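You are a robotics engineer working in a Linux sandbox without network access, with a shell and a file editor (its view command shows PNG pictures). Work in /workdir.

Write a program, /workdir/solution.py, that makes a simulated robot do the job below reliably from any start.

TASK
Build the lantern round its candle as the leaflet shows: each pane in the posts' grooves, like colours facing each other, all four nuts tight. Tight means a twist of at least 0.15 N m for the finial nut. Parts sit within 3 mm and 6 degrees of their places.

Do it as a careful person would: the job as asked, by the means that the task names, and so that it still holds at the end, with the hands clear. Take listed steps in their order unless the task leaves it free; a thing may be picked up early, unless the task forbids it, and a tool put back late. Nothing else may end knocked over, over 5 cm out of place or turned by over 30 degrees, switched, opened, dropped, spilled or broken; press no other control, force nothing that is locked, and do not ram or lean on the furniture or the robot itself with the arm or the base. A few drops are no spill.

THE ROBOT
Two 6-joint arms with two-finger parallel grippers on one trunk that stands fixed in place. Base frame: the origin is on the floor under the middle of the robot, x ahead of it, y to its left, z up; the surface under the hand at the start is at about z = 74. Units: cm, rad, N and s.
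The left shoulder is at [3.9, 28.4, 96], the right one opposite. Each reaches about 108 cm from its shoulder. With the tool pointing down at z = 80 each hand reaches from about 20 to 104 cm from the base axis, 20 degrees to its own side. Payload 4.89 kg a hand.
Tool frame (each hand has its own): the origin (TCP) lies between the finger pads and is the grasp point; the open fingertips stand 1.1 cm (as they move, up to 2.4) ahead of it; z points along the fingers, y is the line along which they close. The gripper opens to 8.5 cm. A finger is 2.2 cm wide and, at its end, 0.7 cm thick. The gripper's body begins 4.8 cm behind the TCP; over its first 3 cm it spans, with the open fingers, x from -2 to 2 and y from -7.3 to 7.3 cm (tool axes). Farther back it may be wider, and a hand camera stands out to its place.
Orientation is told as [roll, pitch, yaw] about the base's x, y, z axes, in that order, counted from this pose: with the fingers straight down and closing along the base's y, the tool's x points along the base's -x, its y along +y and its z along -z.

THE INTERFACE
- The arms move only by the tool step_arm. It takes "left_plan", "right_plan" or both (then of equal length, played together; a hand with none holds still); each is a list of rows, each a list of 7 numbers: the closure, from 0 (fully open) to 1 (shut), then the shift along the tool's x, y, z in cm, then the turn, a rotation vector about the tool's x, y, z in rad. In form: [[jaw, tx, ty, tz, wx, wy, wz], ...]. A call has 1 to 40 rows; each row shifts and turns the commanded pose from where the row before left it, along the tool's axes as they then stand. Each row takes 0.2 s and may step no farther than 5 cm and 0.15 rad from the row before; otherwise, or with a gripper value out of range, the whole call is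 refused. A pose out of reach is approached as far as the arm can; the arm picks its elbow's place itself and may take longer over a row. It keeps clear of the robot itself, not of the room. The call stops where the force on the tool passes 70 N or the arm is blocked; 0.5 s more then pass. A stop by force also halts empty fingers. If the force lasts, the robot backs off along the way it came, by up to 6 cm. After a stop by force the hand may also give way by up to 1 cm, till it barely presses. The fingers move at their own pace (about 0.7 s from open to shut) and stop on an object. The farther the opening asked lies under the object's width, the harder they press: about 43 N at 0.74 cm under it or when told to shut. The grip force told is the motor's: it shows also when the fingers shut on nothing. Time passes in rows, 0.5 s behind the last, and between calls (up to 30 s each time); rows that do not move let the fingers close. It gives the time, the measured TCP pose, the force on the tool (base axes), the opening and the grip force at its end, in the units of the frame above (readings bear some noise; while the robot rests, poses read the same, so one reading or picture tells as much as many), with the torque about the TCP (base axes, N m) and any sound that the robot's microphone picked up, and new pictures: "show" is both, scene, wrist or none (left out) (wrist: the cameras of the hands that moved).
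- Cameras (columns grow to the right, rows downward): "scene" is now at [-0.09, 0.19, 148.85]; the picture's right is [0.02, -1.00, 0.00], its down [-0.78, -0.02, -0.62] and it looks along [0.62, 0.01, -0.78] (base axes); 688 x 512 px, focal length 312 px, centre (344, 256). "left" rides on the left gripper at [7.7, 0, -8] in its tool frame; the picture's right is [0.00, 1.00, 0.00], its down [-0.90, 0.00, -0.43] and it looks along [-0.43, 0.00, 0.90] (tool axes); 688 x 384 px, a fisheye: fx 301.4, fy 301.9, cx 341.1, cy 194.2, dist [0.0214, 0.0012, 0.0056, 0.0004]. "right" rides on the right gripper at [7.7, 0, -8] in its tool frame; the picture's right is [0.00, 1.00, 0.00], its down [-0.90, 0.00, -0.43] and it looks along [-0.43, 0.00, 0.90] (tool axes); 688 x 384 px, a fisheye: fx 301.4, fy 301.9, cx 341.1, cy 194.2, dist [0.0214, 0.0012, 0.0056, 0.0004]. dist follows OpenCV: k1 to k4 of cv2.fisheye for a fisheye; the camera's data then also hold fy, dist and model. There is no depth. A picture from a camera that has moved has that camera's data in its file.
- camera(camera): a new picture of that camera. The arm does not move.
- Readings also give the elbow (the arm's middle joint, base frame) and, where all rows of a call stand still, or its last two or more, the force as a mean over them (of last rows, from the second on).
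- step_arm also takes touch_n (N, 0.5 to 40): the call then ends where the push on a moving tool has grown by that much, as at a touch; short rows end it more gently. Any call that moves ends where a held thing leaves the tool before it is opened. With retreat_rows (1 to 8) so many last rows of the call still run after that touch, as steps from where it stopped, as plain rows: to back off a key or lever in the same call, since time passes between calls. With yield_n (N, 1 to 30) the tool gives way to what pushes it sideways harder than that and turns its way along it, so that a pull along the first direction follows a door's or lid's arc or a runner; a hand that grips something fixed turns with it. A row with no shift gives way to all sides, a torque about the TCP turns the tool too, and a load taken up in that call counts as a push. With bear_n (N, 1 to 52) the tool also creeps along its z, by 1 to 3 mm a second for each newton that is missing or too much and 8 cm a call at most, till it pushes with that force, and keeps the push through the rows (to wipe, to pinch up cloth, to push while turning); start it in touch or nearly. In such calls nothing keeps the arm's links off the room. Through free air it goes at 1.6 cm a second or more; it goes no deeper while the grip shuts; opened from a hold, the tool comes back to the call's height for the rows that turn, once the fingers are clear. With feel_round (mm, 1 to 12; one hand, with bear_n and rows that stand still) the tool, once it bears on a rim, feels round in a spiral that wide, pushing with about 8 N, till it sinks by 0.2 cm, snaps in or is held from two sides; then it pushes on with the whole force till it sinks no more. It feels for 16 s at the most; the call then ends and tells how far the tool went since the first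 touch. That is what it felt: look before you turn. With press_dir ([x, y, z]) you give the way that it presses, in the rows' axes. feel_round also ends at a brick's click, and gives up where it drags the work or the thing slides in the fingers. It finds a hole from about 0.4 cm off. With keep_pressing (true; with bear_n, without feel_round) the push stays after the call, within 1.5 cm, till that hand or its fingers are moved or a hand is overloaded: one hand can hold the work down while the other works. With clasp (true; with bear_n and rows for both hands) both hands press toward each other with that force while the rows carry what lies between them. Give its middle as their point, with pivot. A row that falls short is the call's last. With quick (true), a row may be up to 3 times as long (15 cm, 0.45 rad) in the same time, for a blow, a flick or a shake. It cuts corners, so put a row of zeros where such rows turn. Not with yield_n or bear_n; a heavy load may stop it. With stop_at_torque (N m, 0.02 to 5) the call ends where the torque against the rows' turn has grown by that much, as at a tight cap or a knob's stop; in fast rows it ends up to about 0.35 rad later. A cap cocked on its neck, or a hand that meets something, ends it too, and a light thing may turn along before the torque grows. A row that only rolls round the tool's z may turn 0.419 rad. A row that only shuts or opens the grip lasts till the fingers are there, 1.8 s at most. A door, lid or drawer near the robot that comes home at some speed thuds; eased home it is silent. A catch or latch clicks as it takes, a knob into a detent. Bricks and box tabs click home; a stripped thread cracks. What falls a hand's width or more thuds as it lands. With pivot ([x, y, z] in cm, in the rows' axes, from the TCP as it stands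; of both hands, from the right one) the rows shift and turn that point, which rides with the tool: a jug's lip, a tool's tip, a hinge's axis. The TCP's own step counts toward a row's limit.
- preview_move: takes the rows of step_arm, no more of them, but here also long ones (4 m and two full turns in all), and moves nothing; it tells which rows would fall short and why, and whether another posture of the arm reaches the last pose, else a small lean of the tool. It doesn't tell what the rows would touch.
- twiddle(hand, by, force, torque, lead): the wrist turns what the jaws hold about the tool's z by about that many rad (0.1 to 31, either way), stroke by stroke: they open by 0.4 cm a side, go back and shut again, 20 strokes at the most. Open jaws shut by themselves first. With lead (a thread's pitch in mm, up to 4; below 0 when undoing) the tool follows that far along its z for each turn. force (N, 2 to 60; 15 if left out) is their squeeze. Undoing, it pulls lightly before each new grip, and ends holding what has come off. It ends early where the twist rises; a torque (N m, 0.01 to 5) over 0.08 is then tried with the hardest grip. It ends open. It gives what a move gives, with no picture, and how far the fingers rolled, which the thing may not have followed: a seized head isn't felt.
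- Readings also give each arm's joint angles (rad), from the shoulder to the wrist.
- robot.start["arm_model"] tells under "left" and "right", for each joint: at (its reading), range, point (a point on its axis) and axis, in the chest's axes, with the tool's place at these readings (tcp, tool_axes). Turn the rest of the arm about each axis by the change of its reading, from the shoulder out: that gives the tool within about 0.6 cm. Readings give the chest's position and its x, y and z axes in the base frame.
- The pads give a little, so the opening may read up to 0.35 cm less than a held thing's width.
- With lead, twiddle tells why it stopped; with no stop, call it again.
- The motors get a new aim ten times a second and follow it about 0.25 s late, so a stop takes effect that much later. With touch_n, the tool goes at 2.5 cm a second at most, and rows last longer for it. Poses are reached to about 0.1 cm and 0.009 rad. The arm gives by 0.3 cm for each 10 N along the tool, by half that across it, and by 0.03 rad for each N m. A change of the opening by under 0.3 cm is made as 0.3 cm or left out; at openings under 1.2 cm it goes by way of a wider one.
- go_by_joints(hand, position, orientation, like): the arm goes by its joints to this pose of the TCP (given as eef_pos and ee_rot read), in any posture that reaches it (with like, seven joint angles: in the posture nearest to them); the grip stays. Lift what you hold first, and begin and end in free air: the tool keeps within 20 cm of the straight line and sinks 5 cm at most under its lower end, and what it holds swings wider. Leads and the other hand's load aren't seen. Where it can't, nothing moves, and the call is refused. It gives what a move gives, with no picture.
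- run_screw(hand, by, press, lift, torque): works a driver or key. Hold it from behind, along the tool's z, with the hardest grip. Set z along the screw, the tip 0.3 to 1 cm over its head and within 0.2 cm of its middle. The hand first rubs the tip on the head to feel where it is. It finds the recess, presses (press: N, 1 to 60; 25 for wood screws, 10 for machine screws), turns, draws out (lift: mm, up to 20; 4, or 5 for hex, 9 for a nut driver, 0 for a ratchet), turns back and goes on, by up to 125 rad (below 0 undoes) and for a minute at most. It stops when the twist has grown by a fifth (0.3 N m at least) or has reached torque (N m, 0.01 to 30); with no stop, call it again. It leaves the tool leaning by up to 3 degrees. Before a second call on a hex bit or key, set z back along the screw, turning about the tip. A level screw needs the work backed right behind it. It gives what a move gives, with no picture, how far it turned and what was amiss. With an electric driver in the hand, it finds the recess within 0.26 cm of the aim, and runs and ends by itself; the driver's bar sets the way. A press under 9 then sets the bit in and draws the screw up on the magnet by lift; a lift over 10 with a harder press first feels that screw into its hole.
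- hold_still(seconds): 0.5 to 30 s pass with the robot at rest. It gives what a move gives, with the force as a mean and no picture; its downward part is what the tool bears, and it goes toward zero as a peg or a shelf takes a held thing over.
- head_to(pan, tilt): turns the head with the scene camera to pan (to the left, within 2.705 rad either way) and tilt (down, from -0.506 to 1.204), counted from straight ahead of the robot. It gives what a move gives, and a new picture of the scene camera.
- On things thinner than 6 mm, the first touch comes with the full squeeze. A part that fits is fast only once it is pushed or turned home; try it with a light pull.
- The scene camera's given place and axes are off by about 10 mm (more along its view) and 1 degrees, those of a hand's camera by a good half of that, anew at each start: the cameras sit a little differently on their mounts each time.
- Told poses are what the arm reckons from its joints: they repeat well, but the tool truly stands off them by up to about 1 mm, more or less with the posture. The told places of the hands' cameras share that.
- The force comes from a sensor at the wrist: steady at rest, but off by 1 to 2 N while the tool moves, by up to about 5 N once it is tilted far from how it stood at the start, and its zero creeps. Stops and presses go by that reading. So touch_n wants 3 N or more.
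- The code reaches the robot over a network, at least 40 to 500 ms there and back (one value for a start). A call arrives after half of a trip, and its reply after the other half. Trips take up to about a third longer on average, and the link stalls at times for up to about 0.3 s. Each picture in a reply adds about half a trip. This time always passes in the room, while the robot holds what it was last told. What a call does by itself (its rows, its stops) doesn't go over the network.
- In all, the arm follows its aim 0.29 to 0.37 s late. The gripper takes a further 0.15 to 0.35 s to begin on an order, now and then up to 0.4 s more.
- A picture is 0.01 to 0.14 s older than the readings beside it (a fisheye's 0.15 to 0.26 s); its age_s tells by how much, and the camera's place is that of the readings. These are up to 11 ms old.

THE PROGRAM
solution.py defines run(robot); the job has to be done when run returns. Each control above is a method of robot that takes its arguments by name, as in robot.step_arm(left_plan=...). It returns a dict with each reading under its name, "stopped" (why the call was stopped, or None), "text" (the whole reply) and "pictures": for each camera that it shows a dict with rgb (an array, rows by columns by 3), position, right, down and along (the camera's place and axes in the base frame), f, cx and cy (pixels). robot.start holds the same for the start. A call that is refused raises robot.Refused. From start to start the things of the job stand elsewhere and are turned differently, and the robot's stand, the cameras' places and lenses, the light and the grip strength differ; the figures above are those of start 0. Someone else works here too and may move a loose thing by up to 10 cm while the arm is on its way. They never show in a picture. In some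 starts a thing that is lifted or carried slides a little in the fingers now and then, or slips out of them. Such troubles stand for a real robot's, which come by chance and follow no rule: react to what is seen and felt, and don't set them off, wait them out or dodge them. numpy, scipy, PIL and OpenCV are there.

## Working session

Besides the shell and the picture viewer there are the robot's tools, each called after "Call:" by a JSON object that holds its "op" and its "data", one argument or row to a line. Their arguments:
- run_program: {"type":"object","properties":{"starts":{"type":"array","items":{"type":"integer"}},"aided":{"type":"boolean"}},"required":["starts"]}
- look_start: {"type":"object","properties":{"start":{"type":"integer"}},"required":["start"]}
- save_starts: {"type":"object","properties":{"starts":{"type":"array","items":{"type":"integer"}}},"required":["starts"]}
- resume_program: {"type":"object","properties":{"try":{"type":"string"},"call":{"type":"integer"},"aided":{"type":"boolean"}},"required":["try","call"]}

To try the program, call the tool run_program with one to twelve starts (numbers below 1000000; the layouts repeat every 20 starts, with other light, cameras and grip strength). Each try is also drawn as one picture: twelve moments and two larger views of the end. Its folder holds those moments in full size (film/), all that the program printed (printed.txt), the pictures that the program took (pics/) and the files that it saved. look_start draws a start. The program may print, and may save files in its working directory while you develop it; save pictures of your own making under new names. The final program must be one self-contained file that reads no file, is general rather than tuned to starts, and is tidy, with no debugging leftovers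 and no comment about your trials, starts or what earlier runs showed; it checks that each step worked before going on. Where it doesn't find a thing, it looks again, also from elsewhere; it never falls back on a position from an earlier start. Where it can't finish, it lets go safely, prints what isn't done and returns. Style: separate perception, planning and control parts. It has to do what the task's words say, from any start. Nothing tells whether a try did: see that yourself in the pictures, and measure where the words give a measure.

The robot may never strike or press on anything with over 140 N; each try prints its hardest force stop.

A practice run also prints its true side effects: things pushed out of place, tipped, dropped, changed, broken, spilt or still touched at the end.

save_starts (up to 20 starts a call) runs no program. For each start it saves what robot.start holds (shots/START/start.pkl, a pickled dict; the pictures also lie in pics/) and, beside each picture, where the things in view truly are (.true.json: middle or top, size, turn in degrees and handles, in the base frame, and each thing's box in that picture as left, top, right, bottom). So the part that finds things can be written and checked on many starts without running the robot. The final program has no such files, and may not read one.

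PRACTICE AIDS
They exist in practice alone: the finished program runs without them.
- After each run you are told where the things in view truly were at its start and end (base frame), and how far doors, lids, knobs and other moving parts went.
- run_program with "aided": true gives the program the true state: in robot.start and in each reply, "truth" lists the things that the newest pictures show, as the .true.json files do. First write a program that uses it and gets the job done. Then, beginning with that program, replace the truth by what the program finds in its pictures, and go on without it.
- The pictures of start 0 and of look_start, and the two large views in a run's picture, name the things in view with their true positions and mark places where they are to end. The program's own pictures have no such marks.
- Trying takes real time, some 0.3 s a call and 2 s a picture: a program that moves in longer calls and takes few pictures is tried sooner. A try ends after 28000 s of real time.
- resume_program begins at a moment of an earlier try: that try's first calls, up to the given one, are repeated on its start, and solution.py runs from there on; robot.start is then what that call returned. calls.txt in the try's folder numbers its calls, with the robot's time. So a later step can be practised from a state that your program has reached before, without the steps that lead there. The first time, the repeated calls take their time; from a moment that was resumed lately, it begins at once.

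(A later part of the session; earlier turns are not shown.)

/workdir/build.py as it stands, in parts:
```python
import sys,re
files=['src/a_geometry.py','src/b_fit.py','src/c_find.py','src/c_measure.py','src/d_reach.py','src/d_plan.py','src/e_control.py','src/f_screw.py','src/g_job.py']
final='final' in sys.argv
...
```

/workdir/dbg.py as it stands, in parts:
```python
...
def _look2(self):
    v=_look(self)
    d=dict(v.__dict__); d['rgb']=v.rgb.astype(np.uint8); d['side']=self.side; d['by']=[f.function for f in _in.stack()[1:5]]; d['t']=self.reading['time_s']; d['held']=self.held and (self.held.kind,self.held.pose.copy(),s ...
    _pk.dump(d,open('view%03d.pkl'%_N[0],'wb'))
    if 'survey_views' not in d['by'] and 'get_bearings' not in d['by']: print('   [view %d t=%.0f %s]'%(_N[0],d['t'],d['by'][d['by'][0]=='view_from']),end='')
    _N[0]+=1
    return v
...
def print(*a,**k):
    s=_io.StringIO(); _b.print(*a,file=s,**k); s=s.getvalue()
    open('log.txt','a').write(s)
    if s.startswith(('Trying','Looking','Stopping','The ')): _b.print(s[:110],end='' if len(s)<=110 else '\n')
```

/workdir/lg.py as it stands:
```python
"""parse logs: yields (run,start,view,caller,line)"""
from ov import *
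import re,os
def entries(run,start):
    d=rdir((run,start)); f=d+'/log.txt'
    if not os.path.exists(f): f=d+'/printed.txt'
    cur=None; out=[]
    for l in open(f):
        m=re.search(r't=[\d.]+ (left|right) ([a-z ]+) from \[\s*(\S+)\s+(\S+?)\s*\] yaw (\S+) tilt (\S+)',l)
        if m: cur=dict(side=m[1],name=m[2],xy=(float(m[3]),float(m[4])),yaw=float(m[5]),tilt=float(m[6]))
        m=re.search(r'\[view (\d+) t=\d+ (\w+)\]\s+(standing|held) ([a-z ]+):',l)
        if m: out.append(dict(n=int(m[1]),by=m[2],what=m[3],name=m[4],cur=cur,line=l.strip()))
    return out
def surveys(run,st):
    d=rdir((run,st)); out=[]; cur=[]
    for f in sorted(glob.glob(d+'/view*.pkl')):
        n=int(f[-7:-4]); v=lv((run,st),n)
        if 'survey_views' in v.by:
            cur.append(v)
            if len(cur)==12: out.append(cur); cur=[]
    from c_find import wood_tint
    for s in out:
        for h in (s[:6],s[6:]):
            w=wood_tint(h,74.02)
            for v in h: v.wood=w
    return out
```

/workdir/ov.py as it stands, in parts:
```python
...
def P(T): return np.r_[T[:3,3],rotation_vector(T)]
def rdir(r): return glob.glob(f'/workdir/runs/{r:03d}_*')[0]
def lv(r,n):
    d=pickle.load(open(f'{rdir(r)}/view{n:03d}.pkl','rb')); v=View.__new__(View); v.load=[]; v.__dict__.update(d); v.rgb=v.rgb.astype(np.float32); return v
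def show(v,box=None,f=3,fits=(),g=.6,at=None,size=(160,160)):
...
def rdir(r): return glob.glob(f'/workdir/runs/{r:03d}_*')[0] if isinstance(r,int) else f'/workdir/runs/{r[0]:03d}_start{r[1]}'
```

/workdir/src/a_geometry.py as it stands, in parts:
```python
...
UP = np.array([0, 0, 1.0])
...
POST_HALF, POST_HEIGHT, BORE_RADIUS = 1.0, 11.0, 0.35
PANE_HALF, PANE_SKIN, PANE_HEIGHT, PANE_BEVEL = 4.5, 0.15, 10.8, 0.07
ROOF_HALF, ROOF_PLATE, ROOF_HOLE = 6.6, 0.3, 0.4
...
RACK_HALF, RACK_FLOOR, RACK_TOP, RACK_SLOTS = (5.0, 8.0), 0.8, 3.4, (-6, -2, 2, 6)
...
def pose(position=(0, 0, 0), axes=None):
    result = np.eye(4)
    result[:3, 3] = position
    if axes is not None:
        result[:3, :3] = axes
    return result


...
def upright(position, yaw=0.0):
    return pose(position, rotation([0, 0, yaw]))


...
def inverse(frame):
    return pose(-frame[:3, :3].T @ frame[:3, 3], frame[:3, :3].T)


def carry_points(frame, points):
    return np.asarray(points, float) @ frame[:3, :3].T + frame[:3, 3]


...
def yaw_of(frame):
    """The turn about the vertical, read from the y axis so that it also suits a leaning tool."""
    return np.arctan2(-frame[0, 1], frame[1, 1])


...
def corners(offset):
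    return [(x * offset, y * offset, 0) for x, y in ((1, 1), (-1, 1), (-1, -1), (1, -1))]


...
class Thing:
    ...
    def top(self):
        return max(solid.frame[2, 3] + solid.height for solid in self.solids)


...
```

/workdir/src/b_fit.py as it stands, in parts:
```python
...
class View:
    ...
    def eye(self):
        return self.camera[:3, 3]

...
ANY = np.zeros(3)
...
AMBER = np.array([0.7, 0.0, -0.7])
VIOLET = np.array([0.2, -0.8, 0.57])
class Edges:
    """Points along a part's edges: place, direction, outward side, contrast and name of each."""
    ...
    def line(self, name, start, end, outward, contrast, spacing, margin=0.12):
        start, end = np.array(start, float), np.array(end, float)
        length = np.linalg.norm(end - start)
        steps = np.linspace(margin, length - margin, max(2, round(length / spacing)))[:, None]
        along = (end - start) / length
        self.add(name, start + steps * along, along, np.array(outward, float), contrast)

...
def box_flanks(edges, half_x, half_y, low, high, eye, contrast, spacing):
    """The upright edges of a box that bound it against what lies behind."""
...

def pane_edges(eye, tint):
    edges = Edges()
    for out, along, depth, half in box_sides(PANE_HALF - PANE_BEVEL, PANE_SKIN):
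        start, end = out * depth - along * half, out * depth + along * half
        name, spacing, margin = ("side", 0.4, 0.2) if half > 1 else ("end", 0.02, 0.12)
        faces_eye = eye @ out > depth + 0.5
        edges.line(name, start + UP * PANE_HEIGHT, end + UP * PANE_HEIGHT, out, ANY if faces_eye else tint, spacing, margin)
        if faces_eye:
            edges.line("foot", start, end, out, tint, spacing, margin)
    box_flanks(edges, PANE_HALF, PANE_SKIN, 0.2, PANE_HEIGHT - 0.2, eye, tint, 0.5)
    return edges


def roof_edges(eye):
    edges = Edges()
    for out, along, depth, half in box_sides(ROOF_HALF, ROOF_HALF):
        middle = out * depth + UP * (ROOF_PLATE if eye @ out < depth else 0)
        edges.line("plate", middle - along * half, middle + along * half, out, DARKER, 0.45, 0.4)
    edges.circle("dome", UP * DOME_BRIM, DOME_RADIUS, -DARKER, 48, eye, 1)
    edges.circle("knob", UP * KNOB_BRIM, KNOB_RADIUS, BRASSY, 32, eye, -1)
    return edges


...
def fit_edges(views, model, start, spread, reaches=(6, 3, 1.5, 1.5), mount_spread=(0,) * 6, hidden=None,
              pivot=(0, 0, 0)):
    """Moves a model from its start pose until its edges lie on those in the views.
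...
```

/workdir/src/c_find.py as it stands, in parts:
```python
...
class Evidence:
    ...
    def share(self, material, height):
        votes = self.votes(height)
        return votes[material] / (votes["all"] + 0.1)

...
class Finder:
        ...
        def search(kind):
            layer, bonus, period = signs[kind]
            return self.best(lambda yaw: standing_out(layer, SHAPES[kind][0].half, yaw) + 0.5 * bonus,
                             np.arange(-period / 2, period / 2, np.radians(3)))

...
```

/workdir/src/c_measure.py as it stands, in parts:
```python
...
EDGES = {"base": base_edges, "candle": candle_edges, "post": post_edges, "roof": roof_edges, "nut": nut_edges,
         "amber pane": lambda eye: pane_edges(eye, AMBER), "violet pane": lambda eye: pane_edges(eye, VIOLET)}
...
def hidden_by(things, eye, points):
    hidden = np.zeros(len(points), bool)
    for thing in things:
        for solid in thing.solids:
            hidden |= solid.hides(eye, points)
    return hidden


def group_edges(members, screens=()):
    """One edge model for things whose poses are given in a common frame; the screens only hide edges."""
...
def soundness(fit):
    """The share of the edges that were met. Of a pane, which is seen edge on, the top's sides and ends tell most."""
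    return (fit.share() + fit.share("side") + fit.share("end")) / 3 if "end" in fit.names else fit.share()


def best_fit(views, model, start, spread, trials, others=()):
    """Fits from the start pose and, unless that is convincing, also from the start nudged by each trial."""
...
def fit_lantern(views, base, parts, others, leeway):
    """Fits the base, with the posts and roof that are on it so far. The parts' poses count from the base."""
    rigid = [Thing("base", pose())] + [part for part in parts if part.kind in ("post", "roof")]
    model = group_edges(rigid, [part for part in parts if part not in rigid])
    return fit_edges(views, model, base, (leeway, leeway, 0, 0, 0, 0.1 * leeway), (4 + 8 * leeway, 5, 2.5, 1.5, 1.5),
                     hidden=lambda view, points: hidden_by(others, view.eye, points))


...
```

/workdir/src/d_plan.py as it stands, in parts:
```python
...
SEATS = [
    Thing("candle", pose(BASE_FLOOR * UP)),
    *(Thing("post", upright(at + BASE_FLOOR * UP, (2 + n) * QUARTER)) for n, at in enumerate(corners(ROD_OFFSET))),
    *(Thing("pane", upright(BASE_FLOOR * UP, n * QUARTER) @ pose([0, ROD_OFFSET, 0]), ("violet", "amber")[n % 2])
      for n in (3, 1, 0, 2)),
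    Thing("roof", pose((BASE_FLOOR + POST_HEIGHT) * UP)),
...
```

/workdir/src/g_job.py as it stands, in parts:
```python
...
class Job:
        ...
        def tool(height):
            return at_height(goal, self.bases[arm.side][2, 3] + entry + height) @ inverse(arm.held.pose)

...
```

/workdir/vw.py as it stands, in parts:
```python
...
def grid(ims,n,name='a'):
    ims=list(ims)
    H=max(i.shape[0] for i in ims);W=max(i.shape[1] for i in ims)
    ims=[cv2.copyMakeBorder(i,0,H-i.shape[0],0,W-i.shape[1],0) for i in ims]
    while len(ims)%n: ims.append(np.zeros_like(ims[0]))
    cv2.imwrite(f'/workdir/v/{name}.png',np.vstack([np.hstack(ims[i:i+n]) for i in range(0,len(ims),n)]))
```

View /workdir/v/a.png

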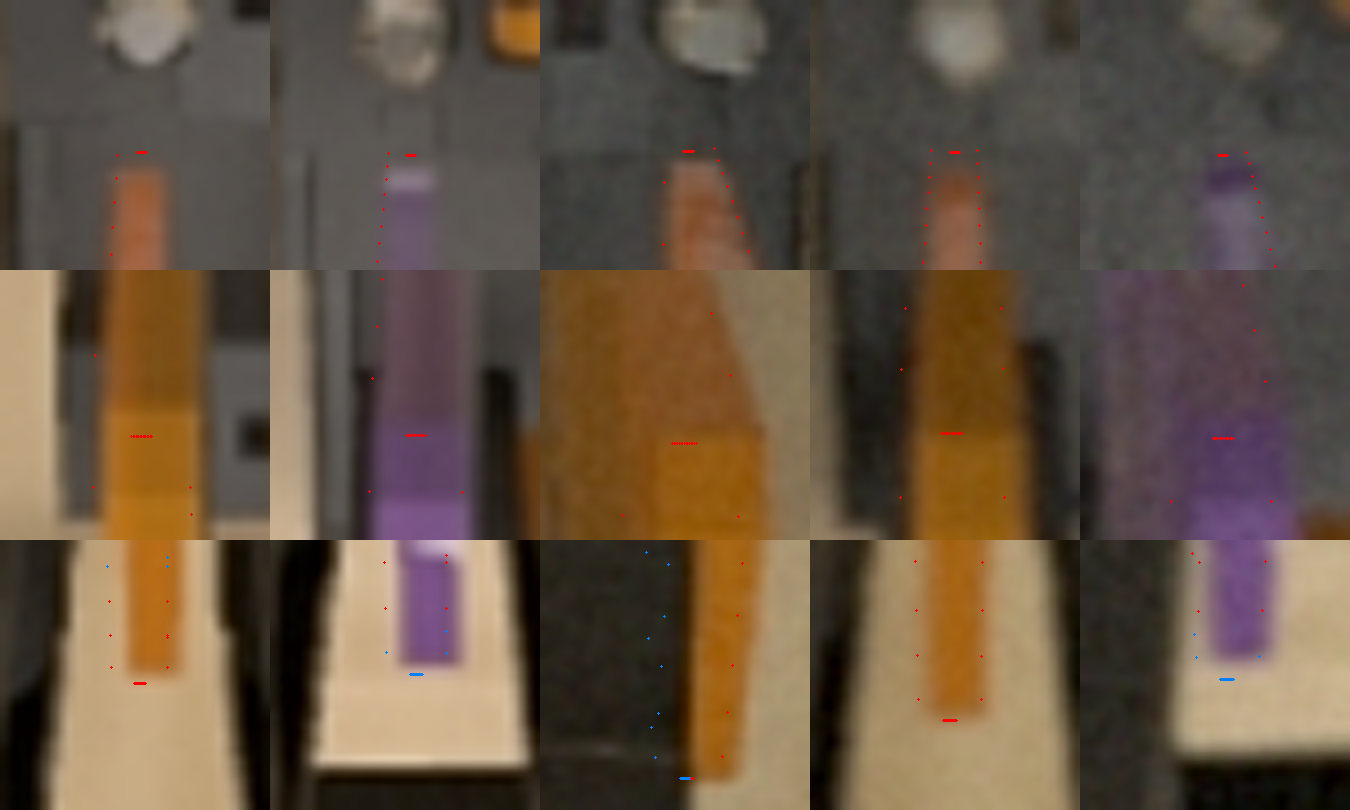

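```bash
cd /workdir && cat > m35.py <<'E'
from ov import *
from d_plan import *
import re,sys,os
def bases(r):
    out={}
    for l in open(rdir(r)+'/log.txt'):
        m=re.search(r'calibration (\w+) \S+ \[(.*?)\]',l)
        if m: a=np.array(m[2].split(),float); out[m[1]]=upright(a[:3],a[5])
    return out
if __name__=='__main__':
  for r in [(20,s) for s in (3,4,5,8,9,10,11,13)]:
    B=bases(r); L=open(rdir(r)+'/log.txt').read().split('\n'); npanes=0
    for i,l in enumerate(L):
        if re.search(r'confirm\]\s+standing \w+ pane',l): npanes+=1
        if re.search(r'standing roof',l) : break
        ns=re.findall(r'view (\d+) t=\d+ locate_lantern',l)
        m=re.search(r'located \w+: (\d+)',l)
        if not ns or int(m[1])<800: continue
        vs=[lv(r,int(n)) for n in ns]; b=B[vs[0].side]
        parts=SEATS[:5+min(npanes+('True' in l),4)]
        b=fit_lantern(vs,b,parts,[],0.4).pose
        out=[]
        for s in SEATS[1:5]:
            others=[Thing(p.kind,b@p.pose) for p in parts if p is not s]
            f=fit_edges(vs,post_edges,b@s.pose,(.06,.06,0,0,0,.15),(6,3,1.5,1.5),hidden=lambda v,p:hidden_by(others,v.eye,p))
            out.append('%5.1f (%.2f %d)'%(np.degrees(P(inverse(b@s.pose)@f.pose)[5]),f.share(),len(f.met)))
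        print(r,npanes,'F' if 'True' in l else ' ',*out)
E
python3 m35.py
```

```text
(20, 3) 0     0.8 (0.77 264)   0.1 (0.86 285)  -0.0 (0.89 374)   0.2 (0.84 322)
(20, 3) 2 F  -0.7 (0.78 234)   0.1 (0.81 292)   0.6 (0.78 253)   1.2 (0.71 257)
(20, 3) 4    -0.9 (0.83 235)   0.1 (0.78 290)   0.3 (0.81 242)  -0.5 (0.62 209)
(20, 4) 0     0.3 (0.67 278)  -0.2 (0.87 288)  -0.5 (0.85 374)  -0.4 (0.81 312)
(20, 4) 4    -0.8 (0.87 242)  -0.2 (0.84 270)   0.4 (0.80 210)  -0.0 (0.68 198)
(20, 5) 0     0.8 (0.83 292)  -0.1 (0.90 274)   0.1 (0.91 357)  -1.0 (0.88 326)
(20, 5) 4     0.2 (0.87 243)  -0.3 (0.86 282)  -0.2 (0.85 229)  -0.8 (0.73 153)
(20, 8) 0    -0.2 (0.81 312)  -0.0 (0.89 288)  -0.1 (0.90 384)  -0.8 (0.86 308)
(20, 8) 1 F   0.7 (0.80 286)   0.2 (0.82 277)   0.2 (0.83 237)  -0.2 (0.75 225)
(20, 8) 3 F   0.8 (0.80 262)   0.1 (0.81 255)  -0.4 (0.79 203)  -0.4 (0.75 210)
(20, 8) 4     0.6 (0.80 260)  -0.5 (0.80 254)  -0.2 (0.78 203)  -0.5 (0.73 209)
(20, 9) 0    -0.7 (0.85 299)  -0.6 (0.88 278)  -0.0 (0.90 364)  -0.4 (0.85 317)
(20, 9) 3 F  -0.3 (0.86 248)   0.1 (0.84 260)  -1.9 (0.74 208)   1.0 (0.74 217)
(20, 9) 4    -0.6 (0.83 245)   0.0 (0.82 256)   0.4 (0.70 204)   1.3 (0.73 217)
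(20, 10) 0     0.5 (0.85 294)  -1.1 (0.91 287)  -0.4 (0.86 374)  -0.8 (0.87 326)
(20, 10) 1 F   0.1 (0.83 275)  -0.1 (0.78 291)   1.4 (0.74 224)   0.5 (0.72 244)
(20, 10) 4    -0.3 (0.84 243)  -0.4 (0.76 267)   2.7 (0.77 226)   0.1 (0.74 205)
(20, 11) 0     0.2 (0.81 283)  -0.1 (0.89 282)  -0.4 (0.84 366)  -0.8 (0.83 322)
(20, 11) 0 F  -0.6 (0.83 270)   0.5 (0.81 343)  -0.4 (0.81 283)   0.6 (0.63 229)
(20, 11) 4    -0.4 (0.81 240)   1.8 (0.79 275)  -0.4 (0.73 231)  -0.6 (0.68 190)
(20, 13) 0     0.5 (0.85 301)   0.8 (0.88 384)   0.5 (0.85 301)   0.1 (0.73 267)
(20, 13) 1 F  -1.4 (0.85 276)   0.8 (0.88 341)  -0.4 (0.86 247)   0.8 (0.76 233)
(20, 13) 2 F  -6.9 (0.87 228)   0.7 (0.82 298)  -0.2 (0.87 247)   1.0 (0.75 223)
(20, 13) 3 F  -7.0 (0.89 228)   0.7 (0.84 298)  -0.6 (0.88 237)  -2.3 (0.67 183)
(20, 13) 4    -6.9 (0.89 237)   0.7 (0.85 297)  -0.5 (0.85 237)  -1.8 (0.69 171)
```

```bash
cd /workdir && cat > m36.py <<'E'
from ov import *
from c_measure import *
import c_measure,re,sys,os
def mk(c,use=('upper','lower','far','footend')):
  def pe(eye,tint):
    edges = Edges()
    for side in (-1,1):
        out=np.array([0,side,0.]); a=np.array([PANE_HALF-c,side*PANE_SKIN,0]); b=a*[-1,1,1]
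        f=eye@out>PANE_SKIN+.5
        edges.line("side",a+UP*PANE_HEIGHT,b+UP*PANE_HEIGHT,out,ANY if f else tint,.4,.2)
        if f: edges.line("foot",a,b,out,tint,.4,.2)
        out=np.array([side,0,0.]); w=np.array([0,PANE_SKIN,0])
        up=out*(PANE_HALF-c)+UP*PANE_HEIGHT; lo=out*PANE_HALF+UP*(PANE_HEIGHT-c); ft=out*PANE_HALF+UP*c
        def L(n,p,con):
            if n in use: edges.line(n,p-w,p+w,out,con,.02,.12)
        if eye@out>PANE_HALF+.5: L('upper',up,ANY);L('lower',lo,ANY);L('footend',ft,tint)
        else: L('far',lo if (eye-up)@(out+UP)>0 else up,tint)
    box_flanks(edges, PANE_HALF, PANE_SKIN, 0.2, PANE_HEIGHT - 0.2, eye, tint, 0.5)
    return edges
  return pe
def cases():
  for r in [(20,s) for s in (3,4,5,8,9,10,11,13)]:
    L=open(rdir(r)+'/log.txt').read().split('\n')
    for i,l in enumerate(L):
        m=re.search(r'\[view (\d+) t=\d+ line_up\]\s+held (\w+) pane',l)
        if m: yield r,int(m[1]),any('felt round' in x for x in L[i+1:i+5])
if __name__=='__main__':
  c=float(sys.argv[1]); R=[]
  for r,n,caught in cases():
        v=lv(r,n); held=Thing(*v.held); tint=AMBER if held.colour=='amber' else VIOLET
        row=[]; s=np.sign(held.pose[0,0])
        for use in ('upper','lower','far','footend'):
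            mod=lambda eye:mk(c,(use,))(eye,tint)
            T=v.tool@held.pose@pose([-0.1*s,0,0])
            f=fit_edges([v],mod,T,(0.3,0.05,0,0.005,0,0.005),(3,3,2,1.5))
            row.append(s*P(inverse(v.tool@held.pose)@f.pose)[0] if f.share(use)>.5 else np.nan)
        R.append(row); print(r,n,held.colour[0],np.round(row,2),'CAUGHT' if caught else '')
  print(np.nanmedian(R,0),np.nanstd(R,0))
E
python3 m36.py 0.16
```

```text
(20, 3) 52 a [-0.15 -0.09 -0.09 -0.15] 
(20, 3) 56 a [-0.19 -0.15 -0.14 -0.21] 
(20, 3) 60 v [-0.17 -0.12 -0.09 -0.2 ] CAUGHT
(20, 3) 67 v [  nan -0.1    nan -0.21] 
(20, 4) 54 a [-0.14 -0.1    nan -0.13] 
(20, 4) 58 a [-0.16 -0.11   nan -0.13] 
(20, 4) 62 v [-0.1  -0.06   nan   nan] 
(20, 4) 66 v [  nan -0.1    nan -0.11] 
(20, 5) 53 a [ 0.06 -0.16   nan  0.02] 
(20, 5) 68 a [-0.17 -0.12   nan -0.13] 
(20, 5) 72 a [  nan -0.14   nan -0.18] 
(20, 5) 76 v [-0.12 -0.07   nan -0.07] 
(20, 5) 80 v [-0.16 -0.12   nan -0.17] 
(20, 8) 67 a [-0.13 -0.06  0.08 -0.12] 
(20, 8) 71 a [-0.18 -0.13 -0.08 -0.18] CAUGHT
(20, 8) 78 v [-0.13 -0.09 -0.01 -0.11] 
(20, 8) 82 v [-0.15 -0.1  -0.02 -0.1 ] CAUGHT
(20, 9) 55 a [-0.16 -0.12   nan -0.15] 
(20, 9) 59 a [-0.12 -0.08 -0.13 -0.11] 
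(20, 9) 63 v [-0.15 -0.09 -0.13 -0.14] 
(20, 9) 67 v [-0.13 -0.08 -0.16 -0.12] CAUGHT
(20, 10) 52 a [-0.19 -0.14   nan -0.17] 
(20, 10) 56 a [-0.14 -0.06   nan -0.13] CAUGHT
(20, 10) 63 v [-0.12 -0.07   nan -0.04] 
(20, 10) 67 v [-0.18 -0.1    nan -0.1 ] 
(20, 11) 52 a [-0.05 -0.16 -0.13 -0.18] CAUGHT
(20, 11) 59 a [-0.15 -0.08 -0.07 -0.14] 
(20, 11) 63 v [-0.07 -0.15 -0.13 -0.31] 
(20, 11) 67 v [-0.16 -0.12 -0.05 -0.16] 
(20, 13) 65 a [-0.16 -0.11   nan -0.19] 
(20, 13) 69 a [-0.15 -0.09 -0.07 -0.17] CAUGHT
(20, 13) 76 v [-0.15 -0.11   nan -0.23] CAUGHT
(20, 13) 83 v [-0.15 -0.1    nan -0.16] CAUGHT
[-0.147 -0.102 -0.087 -0.145] [0.048 0.027 0.06  0.058]
```

```bash
cd /workdir && cp -r src old/src_b && python3 - <<'E'
import re
p='src/b_fit.py'; s=open(p).read()
a=s.index('def pane_edges'); b=s.index('def roof_edges')
s=s[:a]+'''def pane_edges(eye, tint):
    """A pane's four corners are cut off, so that an end that faces the eye shows two edges at its top."""
    edges, inner = Edges(), PANE_HALF - PANE_BEVEL
    for side in (-1, 1):
        out, foot = np.array([0, side, 0]), np.array([[inner, side * PANE_SKIN, 0], [-inner, side * PANE_SKIN, 0]])
        faces_eye = eye @ out > PANE_SKIN + 0.5
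        edges.line("side", *(foot + UP * PANE_HEIGHT), out, ANY if faces_eye else tint, 0.4, 0.2)
        if faces_eye:
            edges.line("foot", *foot, out, tint, 0.4, 0.2)
        out, across = np.array([side, 0, 0]), np.array([0, PANE_SKIN, 0])
        upper, lower = inner * out + UP * PANE_HEIGHT, PANE_HALF * out + UP * (PANE_HEIGHT - PANE_BEVEL)
        if eye @ out > PANE_HALF + 0.5:
            ends = [(upper, ANY), (lower, ANY), (PANE_HALF * out + UP * PANE_BEVEL, tint)]
        else:
            ends = [(lower if (eye - upper) @ (out + UP) > 0 else upper, tint)]
        for middle, contrast in ends:
            edges.line("end", middle - across, middle + across, out, contrast, 0.02)
    box_flanks(edges, PANE_HALF, PANE_SKIN, 0.2, PANE_HEIGHT - 0.2, eye, tint, 0.5)
    return edges


'''+s[b:]
open(p,'w').write(s)
p='src/a_geometry.py'; s=open(p).read()
s=s.replace("4.5, 0.15, 10.8, 0.07","4.5, 0.15, 10.8, 0.2"); open(p,'w').write(s)
E
grep -n "PANE_BEVEL\|pane_edges" src/*.py | cut -c1-150
cat > m37.py <<'E'
from m36 import *
R=[]
for r,n,caught in cases():
    v=lv(r,n); held=Thing(*v.held); s=np.sign(held.pose[0,0])
    f=fit_edges([v],EDGES[held.name],v.tool@held.pose@pose([-0.1*s,0,0]),(0.2,0.05,0,0.005,0,0.005),(4,3,2,1.5))
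    xin=s*P(inverse(v.tool@held.pose)@f.pose)[0]; sin=soundness(f)
    L=open(rdir(r)+'/log.txt').read()
    row=[xin]; snd=[sin]
    vp=lv(r,n-1)
    # believed pose at pick: right under the tool
    for k in (1,2):
        vp=lv(r,n-k)
        if k==1:
            m=re.search(r'view %d t=\d+ pick_up\].*?: \S+ \[(.*?)\]'%(n-1),L); d=np.array(m[1].split(),float)
            g=held.pose.copy(); t=vp.tool@g; t=upright([*t[:2,3],0],yaw_of(t))
            m=re.findall(r'pane from \[(.*?)\]',L[:L.index('view %d t='%(n-1))])[-1]
            z=float(re.search(r'calibration left \S+ \[\s*\S+\s+\S+\s+(\S+)',L)[1])
            T=upright([*np.array(m.split(),float),z+RACK_FLOOR],yaw_of(t))@upright([d[0],d[1],0],d[2])
        rack=Thing('rack',T@upright([0,0,-RACK_FLOOR]))
        outs=[]
        for off in (0,0.3,-0.3):
            f=best_fit([vp],EDGES[held.name],T@pose([off,0,0]),(.5,.5,0,0,0,.08),[(*at,0,0,0) for at in corners(.35)],[rack])
            outs.append(s*P(inverse(T)@f.pose)[0])
        row+=outs; snd.append(soundness(f))
    R.append(row); print(r,n,held.colour[0],np.round(row,2),np.round(snd,2))
R=np.array(R); print(np.median(R,0),np.std(R-R[:,:1],0))
E
python3 m37.py
```

```text
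src/a_geometry.py:28:PANE_HALF, PANE_SKIN, PANE_HEIGHT, PANE_BEVEL = 4.5, 0.15, 10.8, 0.2
src/b_fit.py:169:def pane_edges(eye, tint):
src/b_fit.py:171:    edges, inner = Edges(), PANE_HALF - PANE_BEVEL
src/b_fit.py:179:        upper, lower = inner * out + UP * PANE_HEIGHT, PANE_HALF * out + UP * (PANE_HEIGHT - PANE_BEVEL)
src/b_fit.py:181:            ends = [(upper, ANY), (lower, ANY), (PANE_HALF * out + UP * PANE_BEVEL, tint)]
src/c_measure.py:7:         "amber pane": lambda eye: pane_edges(eye, AMBER), "violet pane": lambda eye: pane_edges(eye, VIOLET)}
(20, 3) 52 a [-0.11 -0.12 -0.12 -0.12 -0.13 -0.13 -0.13] [0.92 1.   1.  ]
(20, 3) 56 a [-0.17 -0.13 -0.13 -0.13 -0.12 -0.12 -0.12] [0.91 1.   1.  ]
(20, 3) 60 v [-0.14 -0.12 -0.12 -0.12 -0.11 -0.11 -0.11] [0.91 0.99 1.  ]
(20, 3) 67 v [-0.12 -0.13 -0.13 -0.13 -0.12 -0.12 -0.12] [0.73 0.99 0.98]
(20, 4) 54 a [-0.11 -0.1  -0.06 -0.1  -0.08 -0.05 -0.05] [1.   1.   0.85]
(20, 4) 58 a [-0.12  0.13 -0.1  -0.1  -0.13 -0.13 -0.13] [1.   0.85 0.85]
(20, 4) 62 v [-0.07  0.13  0.13  0.13  0.15  0.15 -0.08] [0.83 0.83 0.75]
(20, 4) 66 v [-0.11  0.11  0.11  0.11  0.12  0.12  0.12] [0.83 0.94 0.93]
(20, 5) 53 a [-0.17 -0.12 -0.12 -0.12 -0.1  -0.1  -0.1 ] [0.62 0.89 0.92]
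(20, 5) 68 a [-0.13 -0.11 -0.11 -0.11 -0.11 -0.11 -0.11] [0.98 0.85 0.95]
(20, 5) 72 a [-0.16 -0.11 -0.11 -0.11 -0.12 -0.12 -0.12] [0.98 0.85 0.97]
(20, 5) 76 v [-0.08 -0.11 -0.12 -0.11 -0.08 -0.08 -0.08] [0.97 0.84 0.8 ]
(20, 5) 80 v [-0.13 -0.11 -0.11 -0.11 -0.09 -0.09 -0.09] [1.   0.84 0.84]
(20, 8) 67 a [-0.08 -0.11 -0.11 -0.11 -0.06 -0.06 -0.06] [0.87 0.85 0.85]
(20, 8) 71 a [-0.14 -0.11 -0.11 -0.11 -0.11 -0.11 -0.11] [1.   0.85 0.85]
(20, 8) 78 v [-0.09 -0.11 -0.11 -0.11 -0.08 -0.08 -0.08] [0.97 1.   0.98]
(20, 8) 82 v [-0.11 -0.11 -0.11 -0.11 -0.08  0.15 -0.08] [0.98 0.99 0.99]
(20, 9) 55 a [-0.13 -0.12 -0.12 -0.12 -0.13 -0.13 -0.12] [1.   0.96 0.98]
(20, 9) 59 a [-0.1  -0.12 -0.12 -0.12 -0.13 -0.13 -0.13] [1.   0.83 0.99]
(20, 9) 63 v [-0.11 -0.12 -0.12 -0.12 -0.08 -0.08 -0.08] [0.98 0.99 0.98]
(20, 9) 67 v [-0.1  -0.12 -0.12 -0.12 -0.11 -0.11 -0.11] [0.96 0.92 0.98]
(20, 10) 52 a [-0.15 -0.11 -0.11 -0.11 -0.11 -0.11 -0.11] [1.   0.96 0.81]
(20, 10) 56 a [-0.09 -0.11 -0.11 -0.11 -0.07 -0.07 -0.07] [1.   0.94 0.96]
(20, 10) 63 v [-0.08 -0.12 -0.12 -0.12 -0.07 -0.07 -0.07] [0.98 0.92 0.94]
(20, 10) 67 v [-0.13 -0.11 -0.11 -0.11 -0.1  -0.1  -0.1 ] [0.97 0.92 0.99]
(20, 11) 52 a [-0.18 -0.13 -0.13 -0.13 -0.15 -0.15 -0.14] [1.   0.85 0.92]
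(20, 11) 59 a [-0.11 -0.13 -0.13 -0.13 -0.09 -0.09 -0.09] [1.   1.   0.85]
(20, 11) 63 v [-0.17 -0.13 -0.13 -0.13 -0.15 -0.15 -0.15] [0.73 0.84 0.83]
(20, 11) 67 v [-0.13 -0.11 -0.11 -0.11 -0.09 -0.09 -0.09] [0.98 0.96 0.84]
(20, 13) 65 a [-0.13 -0.11 -0.11 -0.11 -0.14 -0.14 -0.14] [0.98 0.99 1.  ]
(20, 13) 69 a [-0.12 -0.14 -0.14 -0.14 -0.13 -0.13 -0.13] [1.   0.95 0.98]
(20, 13) 76 v [-0.12 -0.11 -0.11 -0.11 -0.11 -0.11 -0.11] [0.99 1.   0.99]
(20, 13) 83 v [-0.11 -0.11 -0.11 -0.11 -0.13 -0.13 -0.13] [0.98 1.   1.  ]
[-0.121 -0.114 -0.114 -0.114 -0.108 -0.108 -0.108] [0.    0.068 0.054 0.054 0.054 0.067 0.044]
```

```bash
cd /workdir && cat > m38.py <<'E'
from ov import *
from c_measure import *
ims=[]
for r,n,xy in (((20,11),103,(52.1,-3.25)),((20,11),145,(52.1,-3.26)),((20,11),102,(52.1,-3.28)),((20,13),99,(66.43,-2.37))):
    v=lv(r,n); T=upright([*xy,74.04])
    f=fit_edges([v],nut_edges,T,(.5,.5,0,0,0,0),(10,6,3,1.5,1.5)); print(f.share('foot'),f.share('collar'))
    ims.append(show(v,at=T[:3,3]+UP,size=(80,80),f=4,fits=[(nut_edges,f.pose)],g=.8))
for r,n in (((20,3),67),((20,5),53),((20,11),63),((20,4),62)):
    v=lv(r,n); held=Thing(*v.held); s=np.sign(held.pose[0,0]); T=v.tool@held.pose@pose([-.12*s,0,0])
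    ims.append(show(v,at=carry_points(T,[4.5*s,0,6]),size=(80,110),f=4,fits=[(EDGES[held.name],T)],g=.8))
grid(ims,4)
E
python3 m38.py
```

```text
1.0 0.2727272727272727
1.0 0.12121212121212122
1.0 0.9090909090909091
1.0 0.5757575757575758
```

View /workdir/v/a.png

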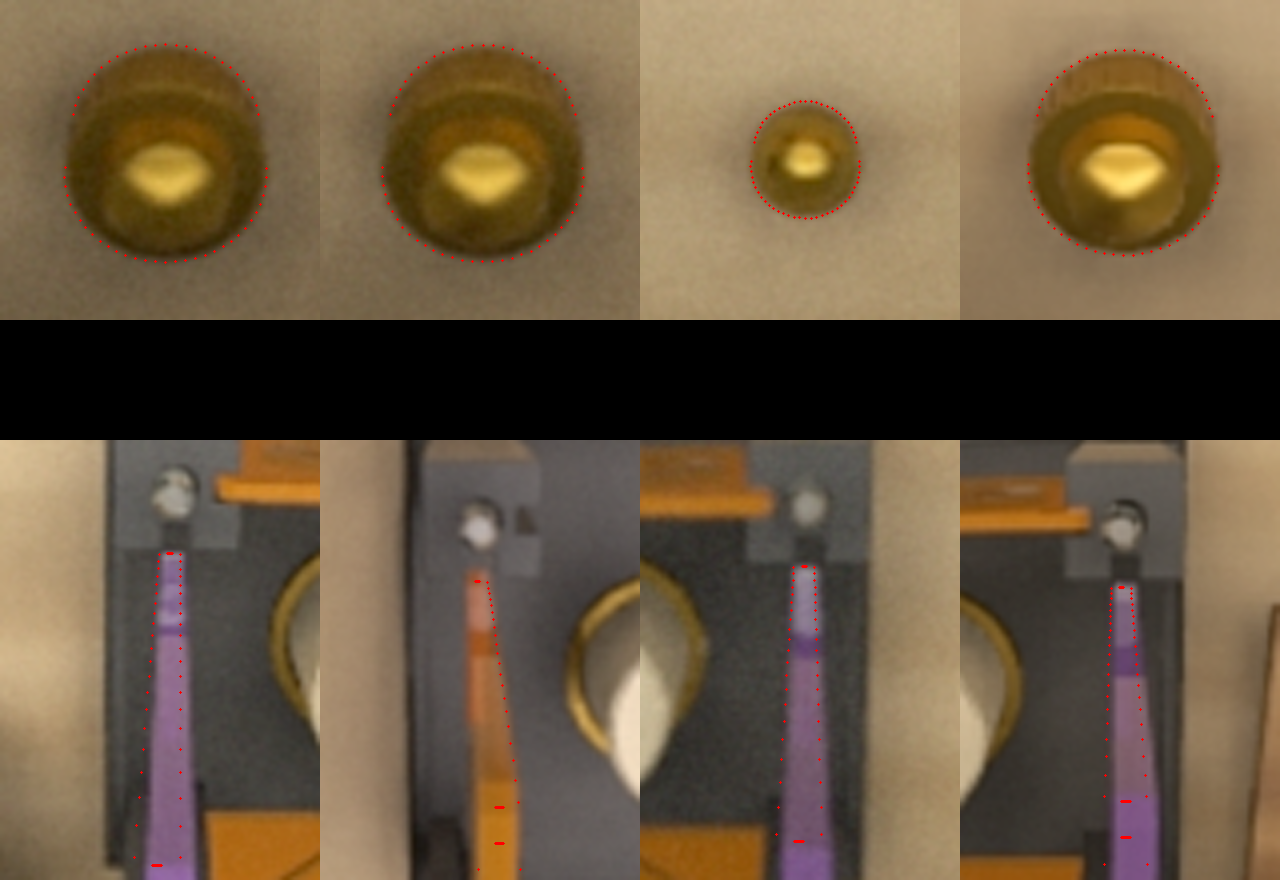

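```bash
cd /workdir && cat > m39.py <<'E'
from lg import *
from c_measure import *
import b_fit,c_measure
cases=[]
for r in [(20,s) for s in (3,4,5,8,9,10,11,13)]+[(19,s) for s in (1,3,4,5,7,8)]+[(18,0)]:
    for e in entries(*r):
        if e['name']=='nut': cases.append((r,e))
V={}
for r,e in cases: V[r,e['n']]=lv(r,e['n'])
for name,vec in (('Y',(0.41,0.41,-0.82)),('mid',(0.35,0.2,-0.91)),('LB',(0.3,0,-0.95))):
    b_fit.YELLOW=np.array(vec); S=[];H=[]
    for r,e in cases:
        v=V[r,e['n']]
        if e['what']=='held':
            held=Thing(*v.held)
            f=fit_edges([v],group_edges([held]),v.tool,(0.3,0.05,0,0,0,0),(8,4,2,1.5))
            H.append((abs(carry_points(inverse(v.tool),f.pose[:3,3])[0]),r,e['n']))
        elif e['by']=='pick_up':
            T=upright([*e['cur']['xy'],74.04])
            f=best_fit([v],nut_edges,T,(.5,.5,0,0,0,0),[(*a,0,0,0) for a in corners(.35)])
            S.append((round(soundness(f),2),r,e['n']))
    print(name,len(S),sorted(S)[:7]); print('   ',len(H),[(round(h[0],2),*h[1:]) for h in sorted(H)[-6:]])
E
python3 m39.py
```

```text
Y 53 [(0.0, (20, 10), 80), (0.52, (20, 11), 145), (0.58, (20, 11), 117), (0.6, (20, 11), 103), (0.65, (20, 11), 89), (0.67, (20, 11), 131), (0.72, (20, 10), 103)]
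    67 [(np.float64(0.07), (18, 0), 184), (np.float64(0.08), (20, 8), 102), (np.float64(0.08), (18, 0), 165), (np.float64(0.09), (18, 0), 198), (np.float64(0.1), (18, 0), 169), (np.float64(0.13), (18, 0), 166)]
mid 53 [(0.0, (20, 10), 80), (0.95, (20, 9), 83), (0.97, (20, 5), 93), (1.0, (18, 0), 145), (1.0, (18, 0), 151), (1.0, (18, 0), 157), (1.0, (18, 0), 163)]
    67 [(np.float64(0.07), (18, 0), 147), (np.float64(0.07), (20, 9), 84), (np.float64(0.07), (18, 0), 165), (np.float64(0.08), (18, 0), 169), (np.float64(0.09), (19, 1), 106), (np.float64(0.12), (18, 0), 166)]
LB 53 [(0.03, (20, 10), 80), (0.58, (20, 5), 93), (0.65, (20, 11), 83), (0.67, (20, 8), 101), (0.68, (19, 7), 101), (0.73, (20, 8), 104), (0.92, (20, 10), 97)]
    67 [(np.float64(0.07), (20, 5), 103), (np.float64(0.07), (20, 5), 94), (np.float64(0.07), (20, 9), 84), (np.float64(0.1), (19, 1), 106), (np.float64(0.12), (19, 7), 122), (np.float64(0.14), (18, 0), 147)]
```

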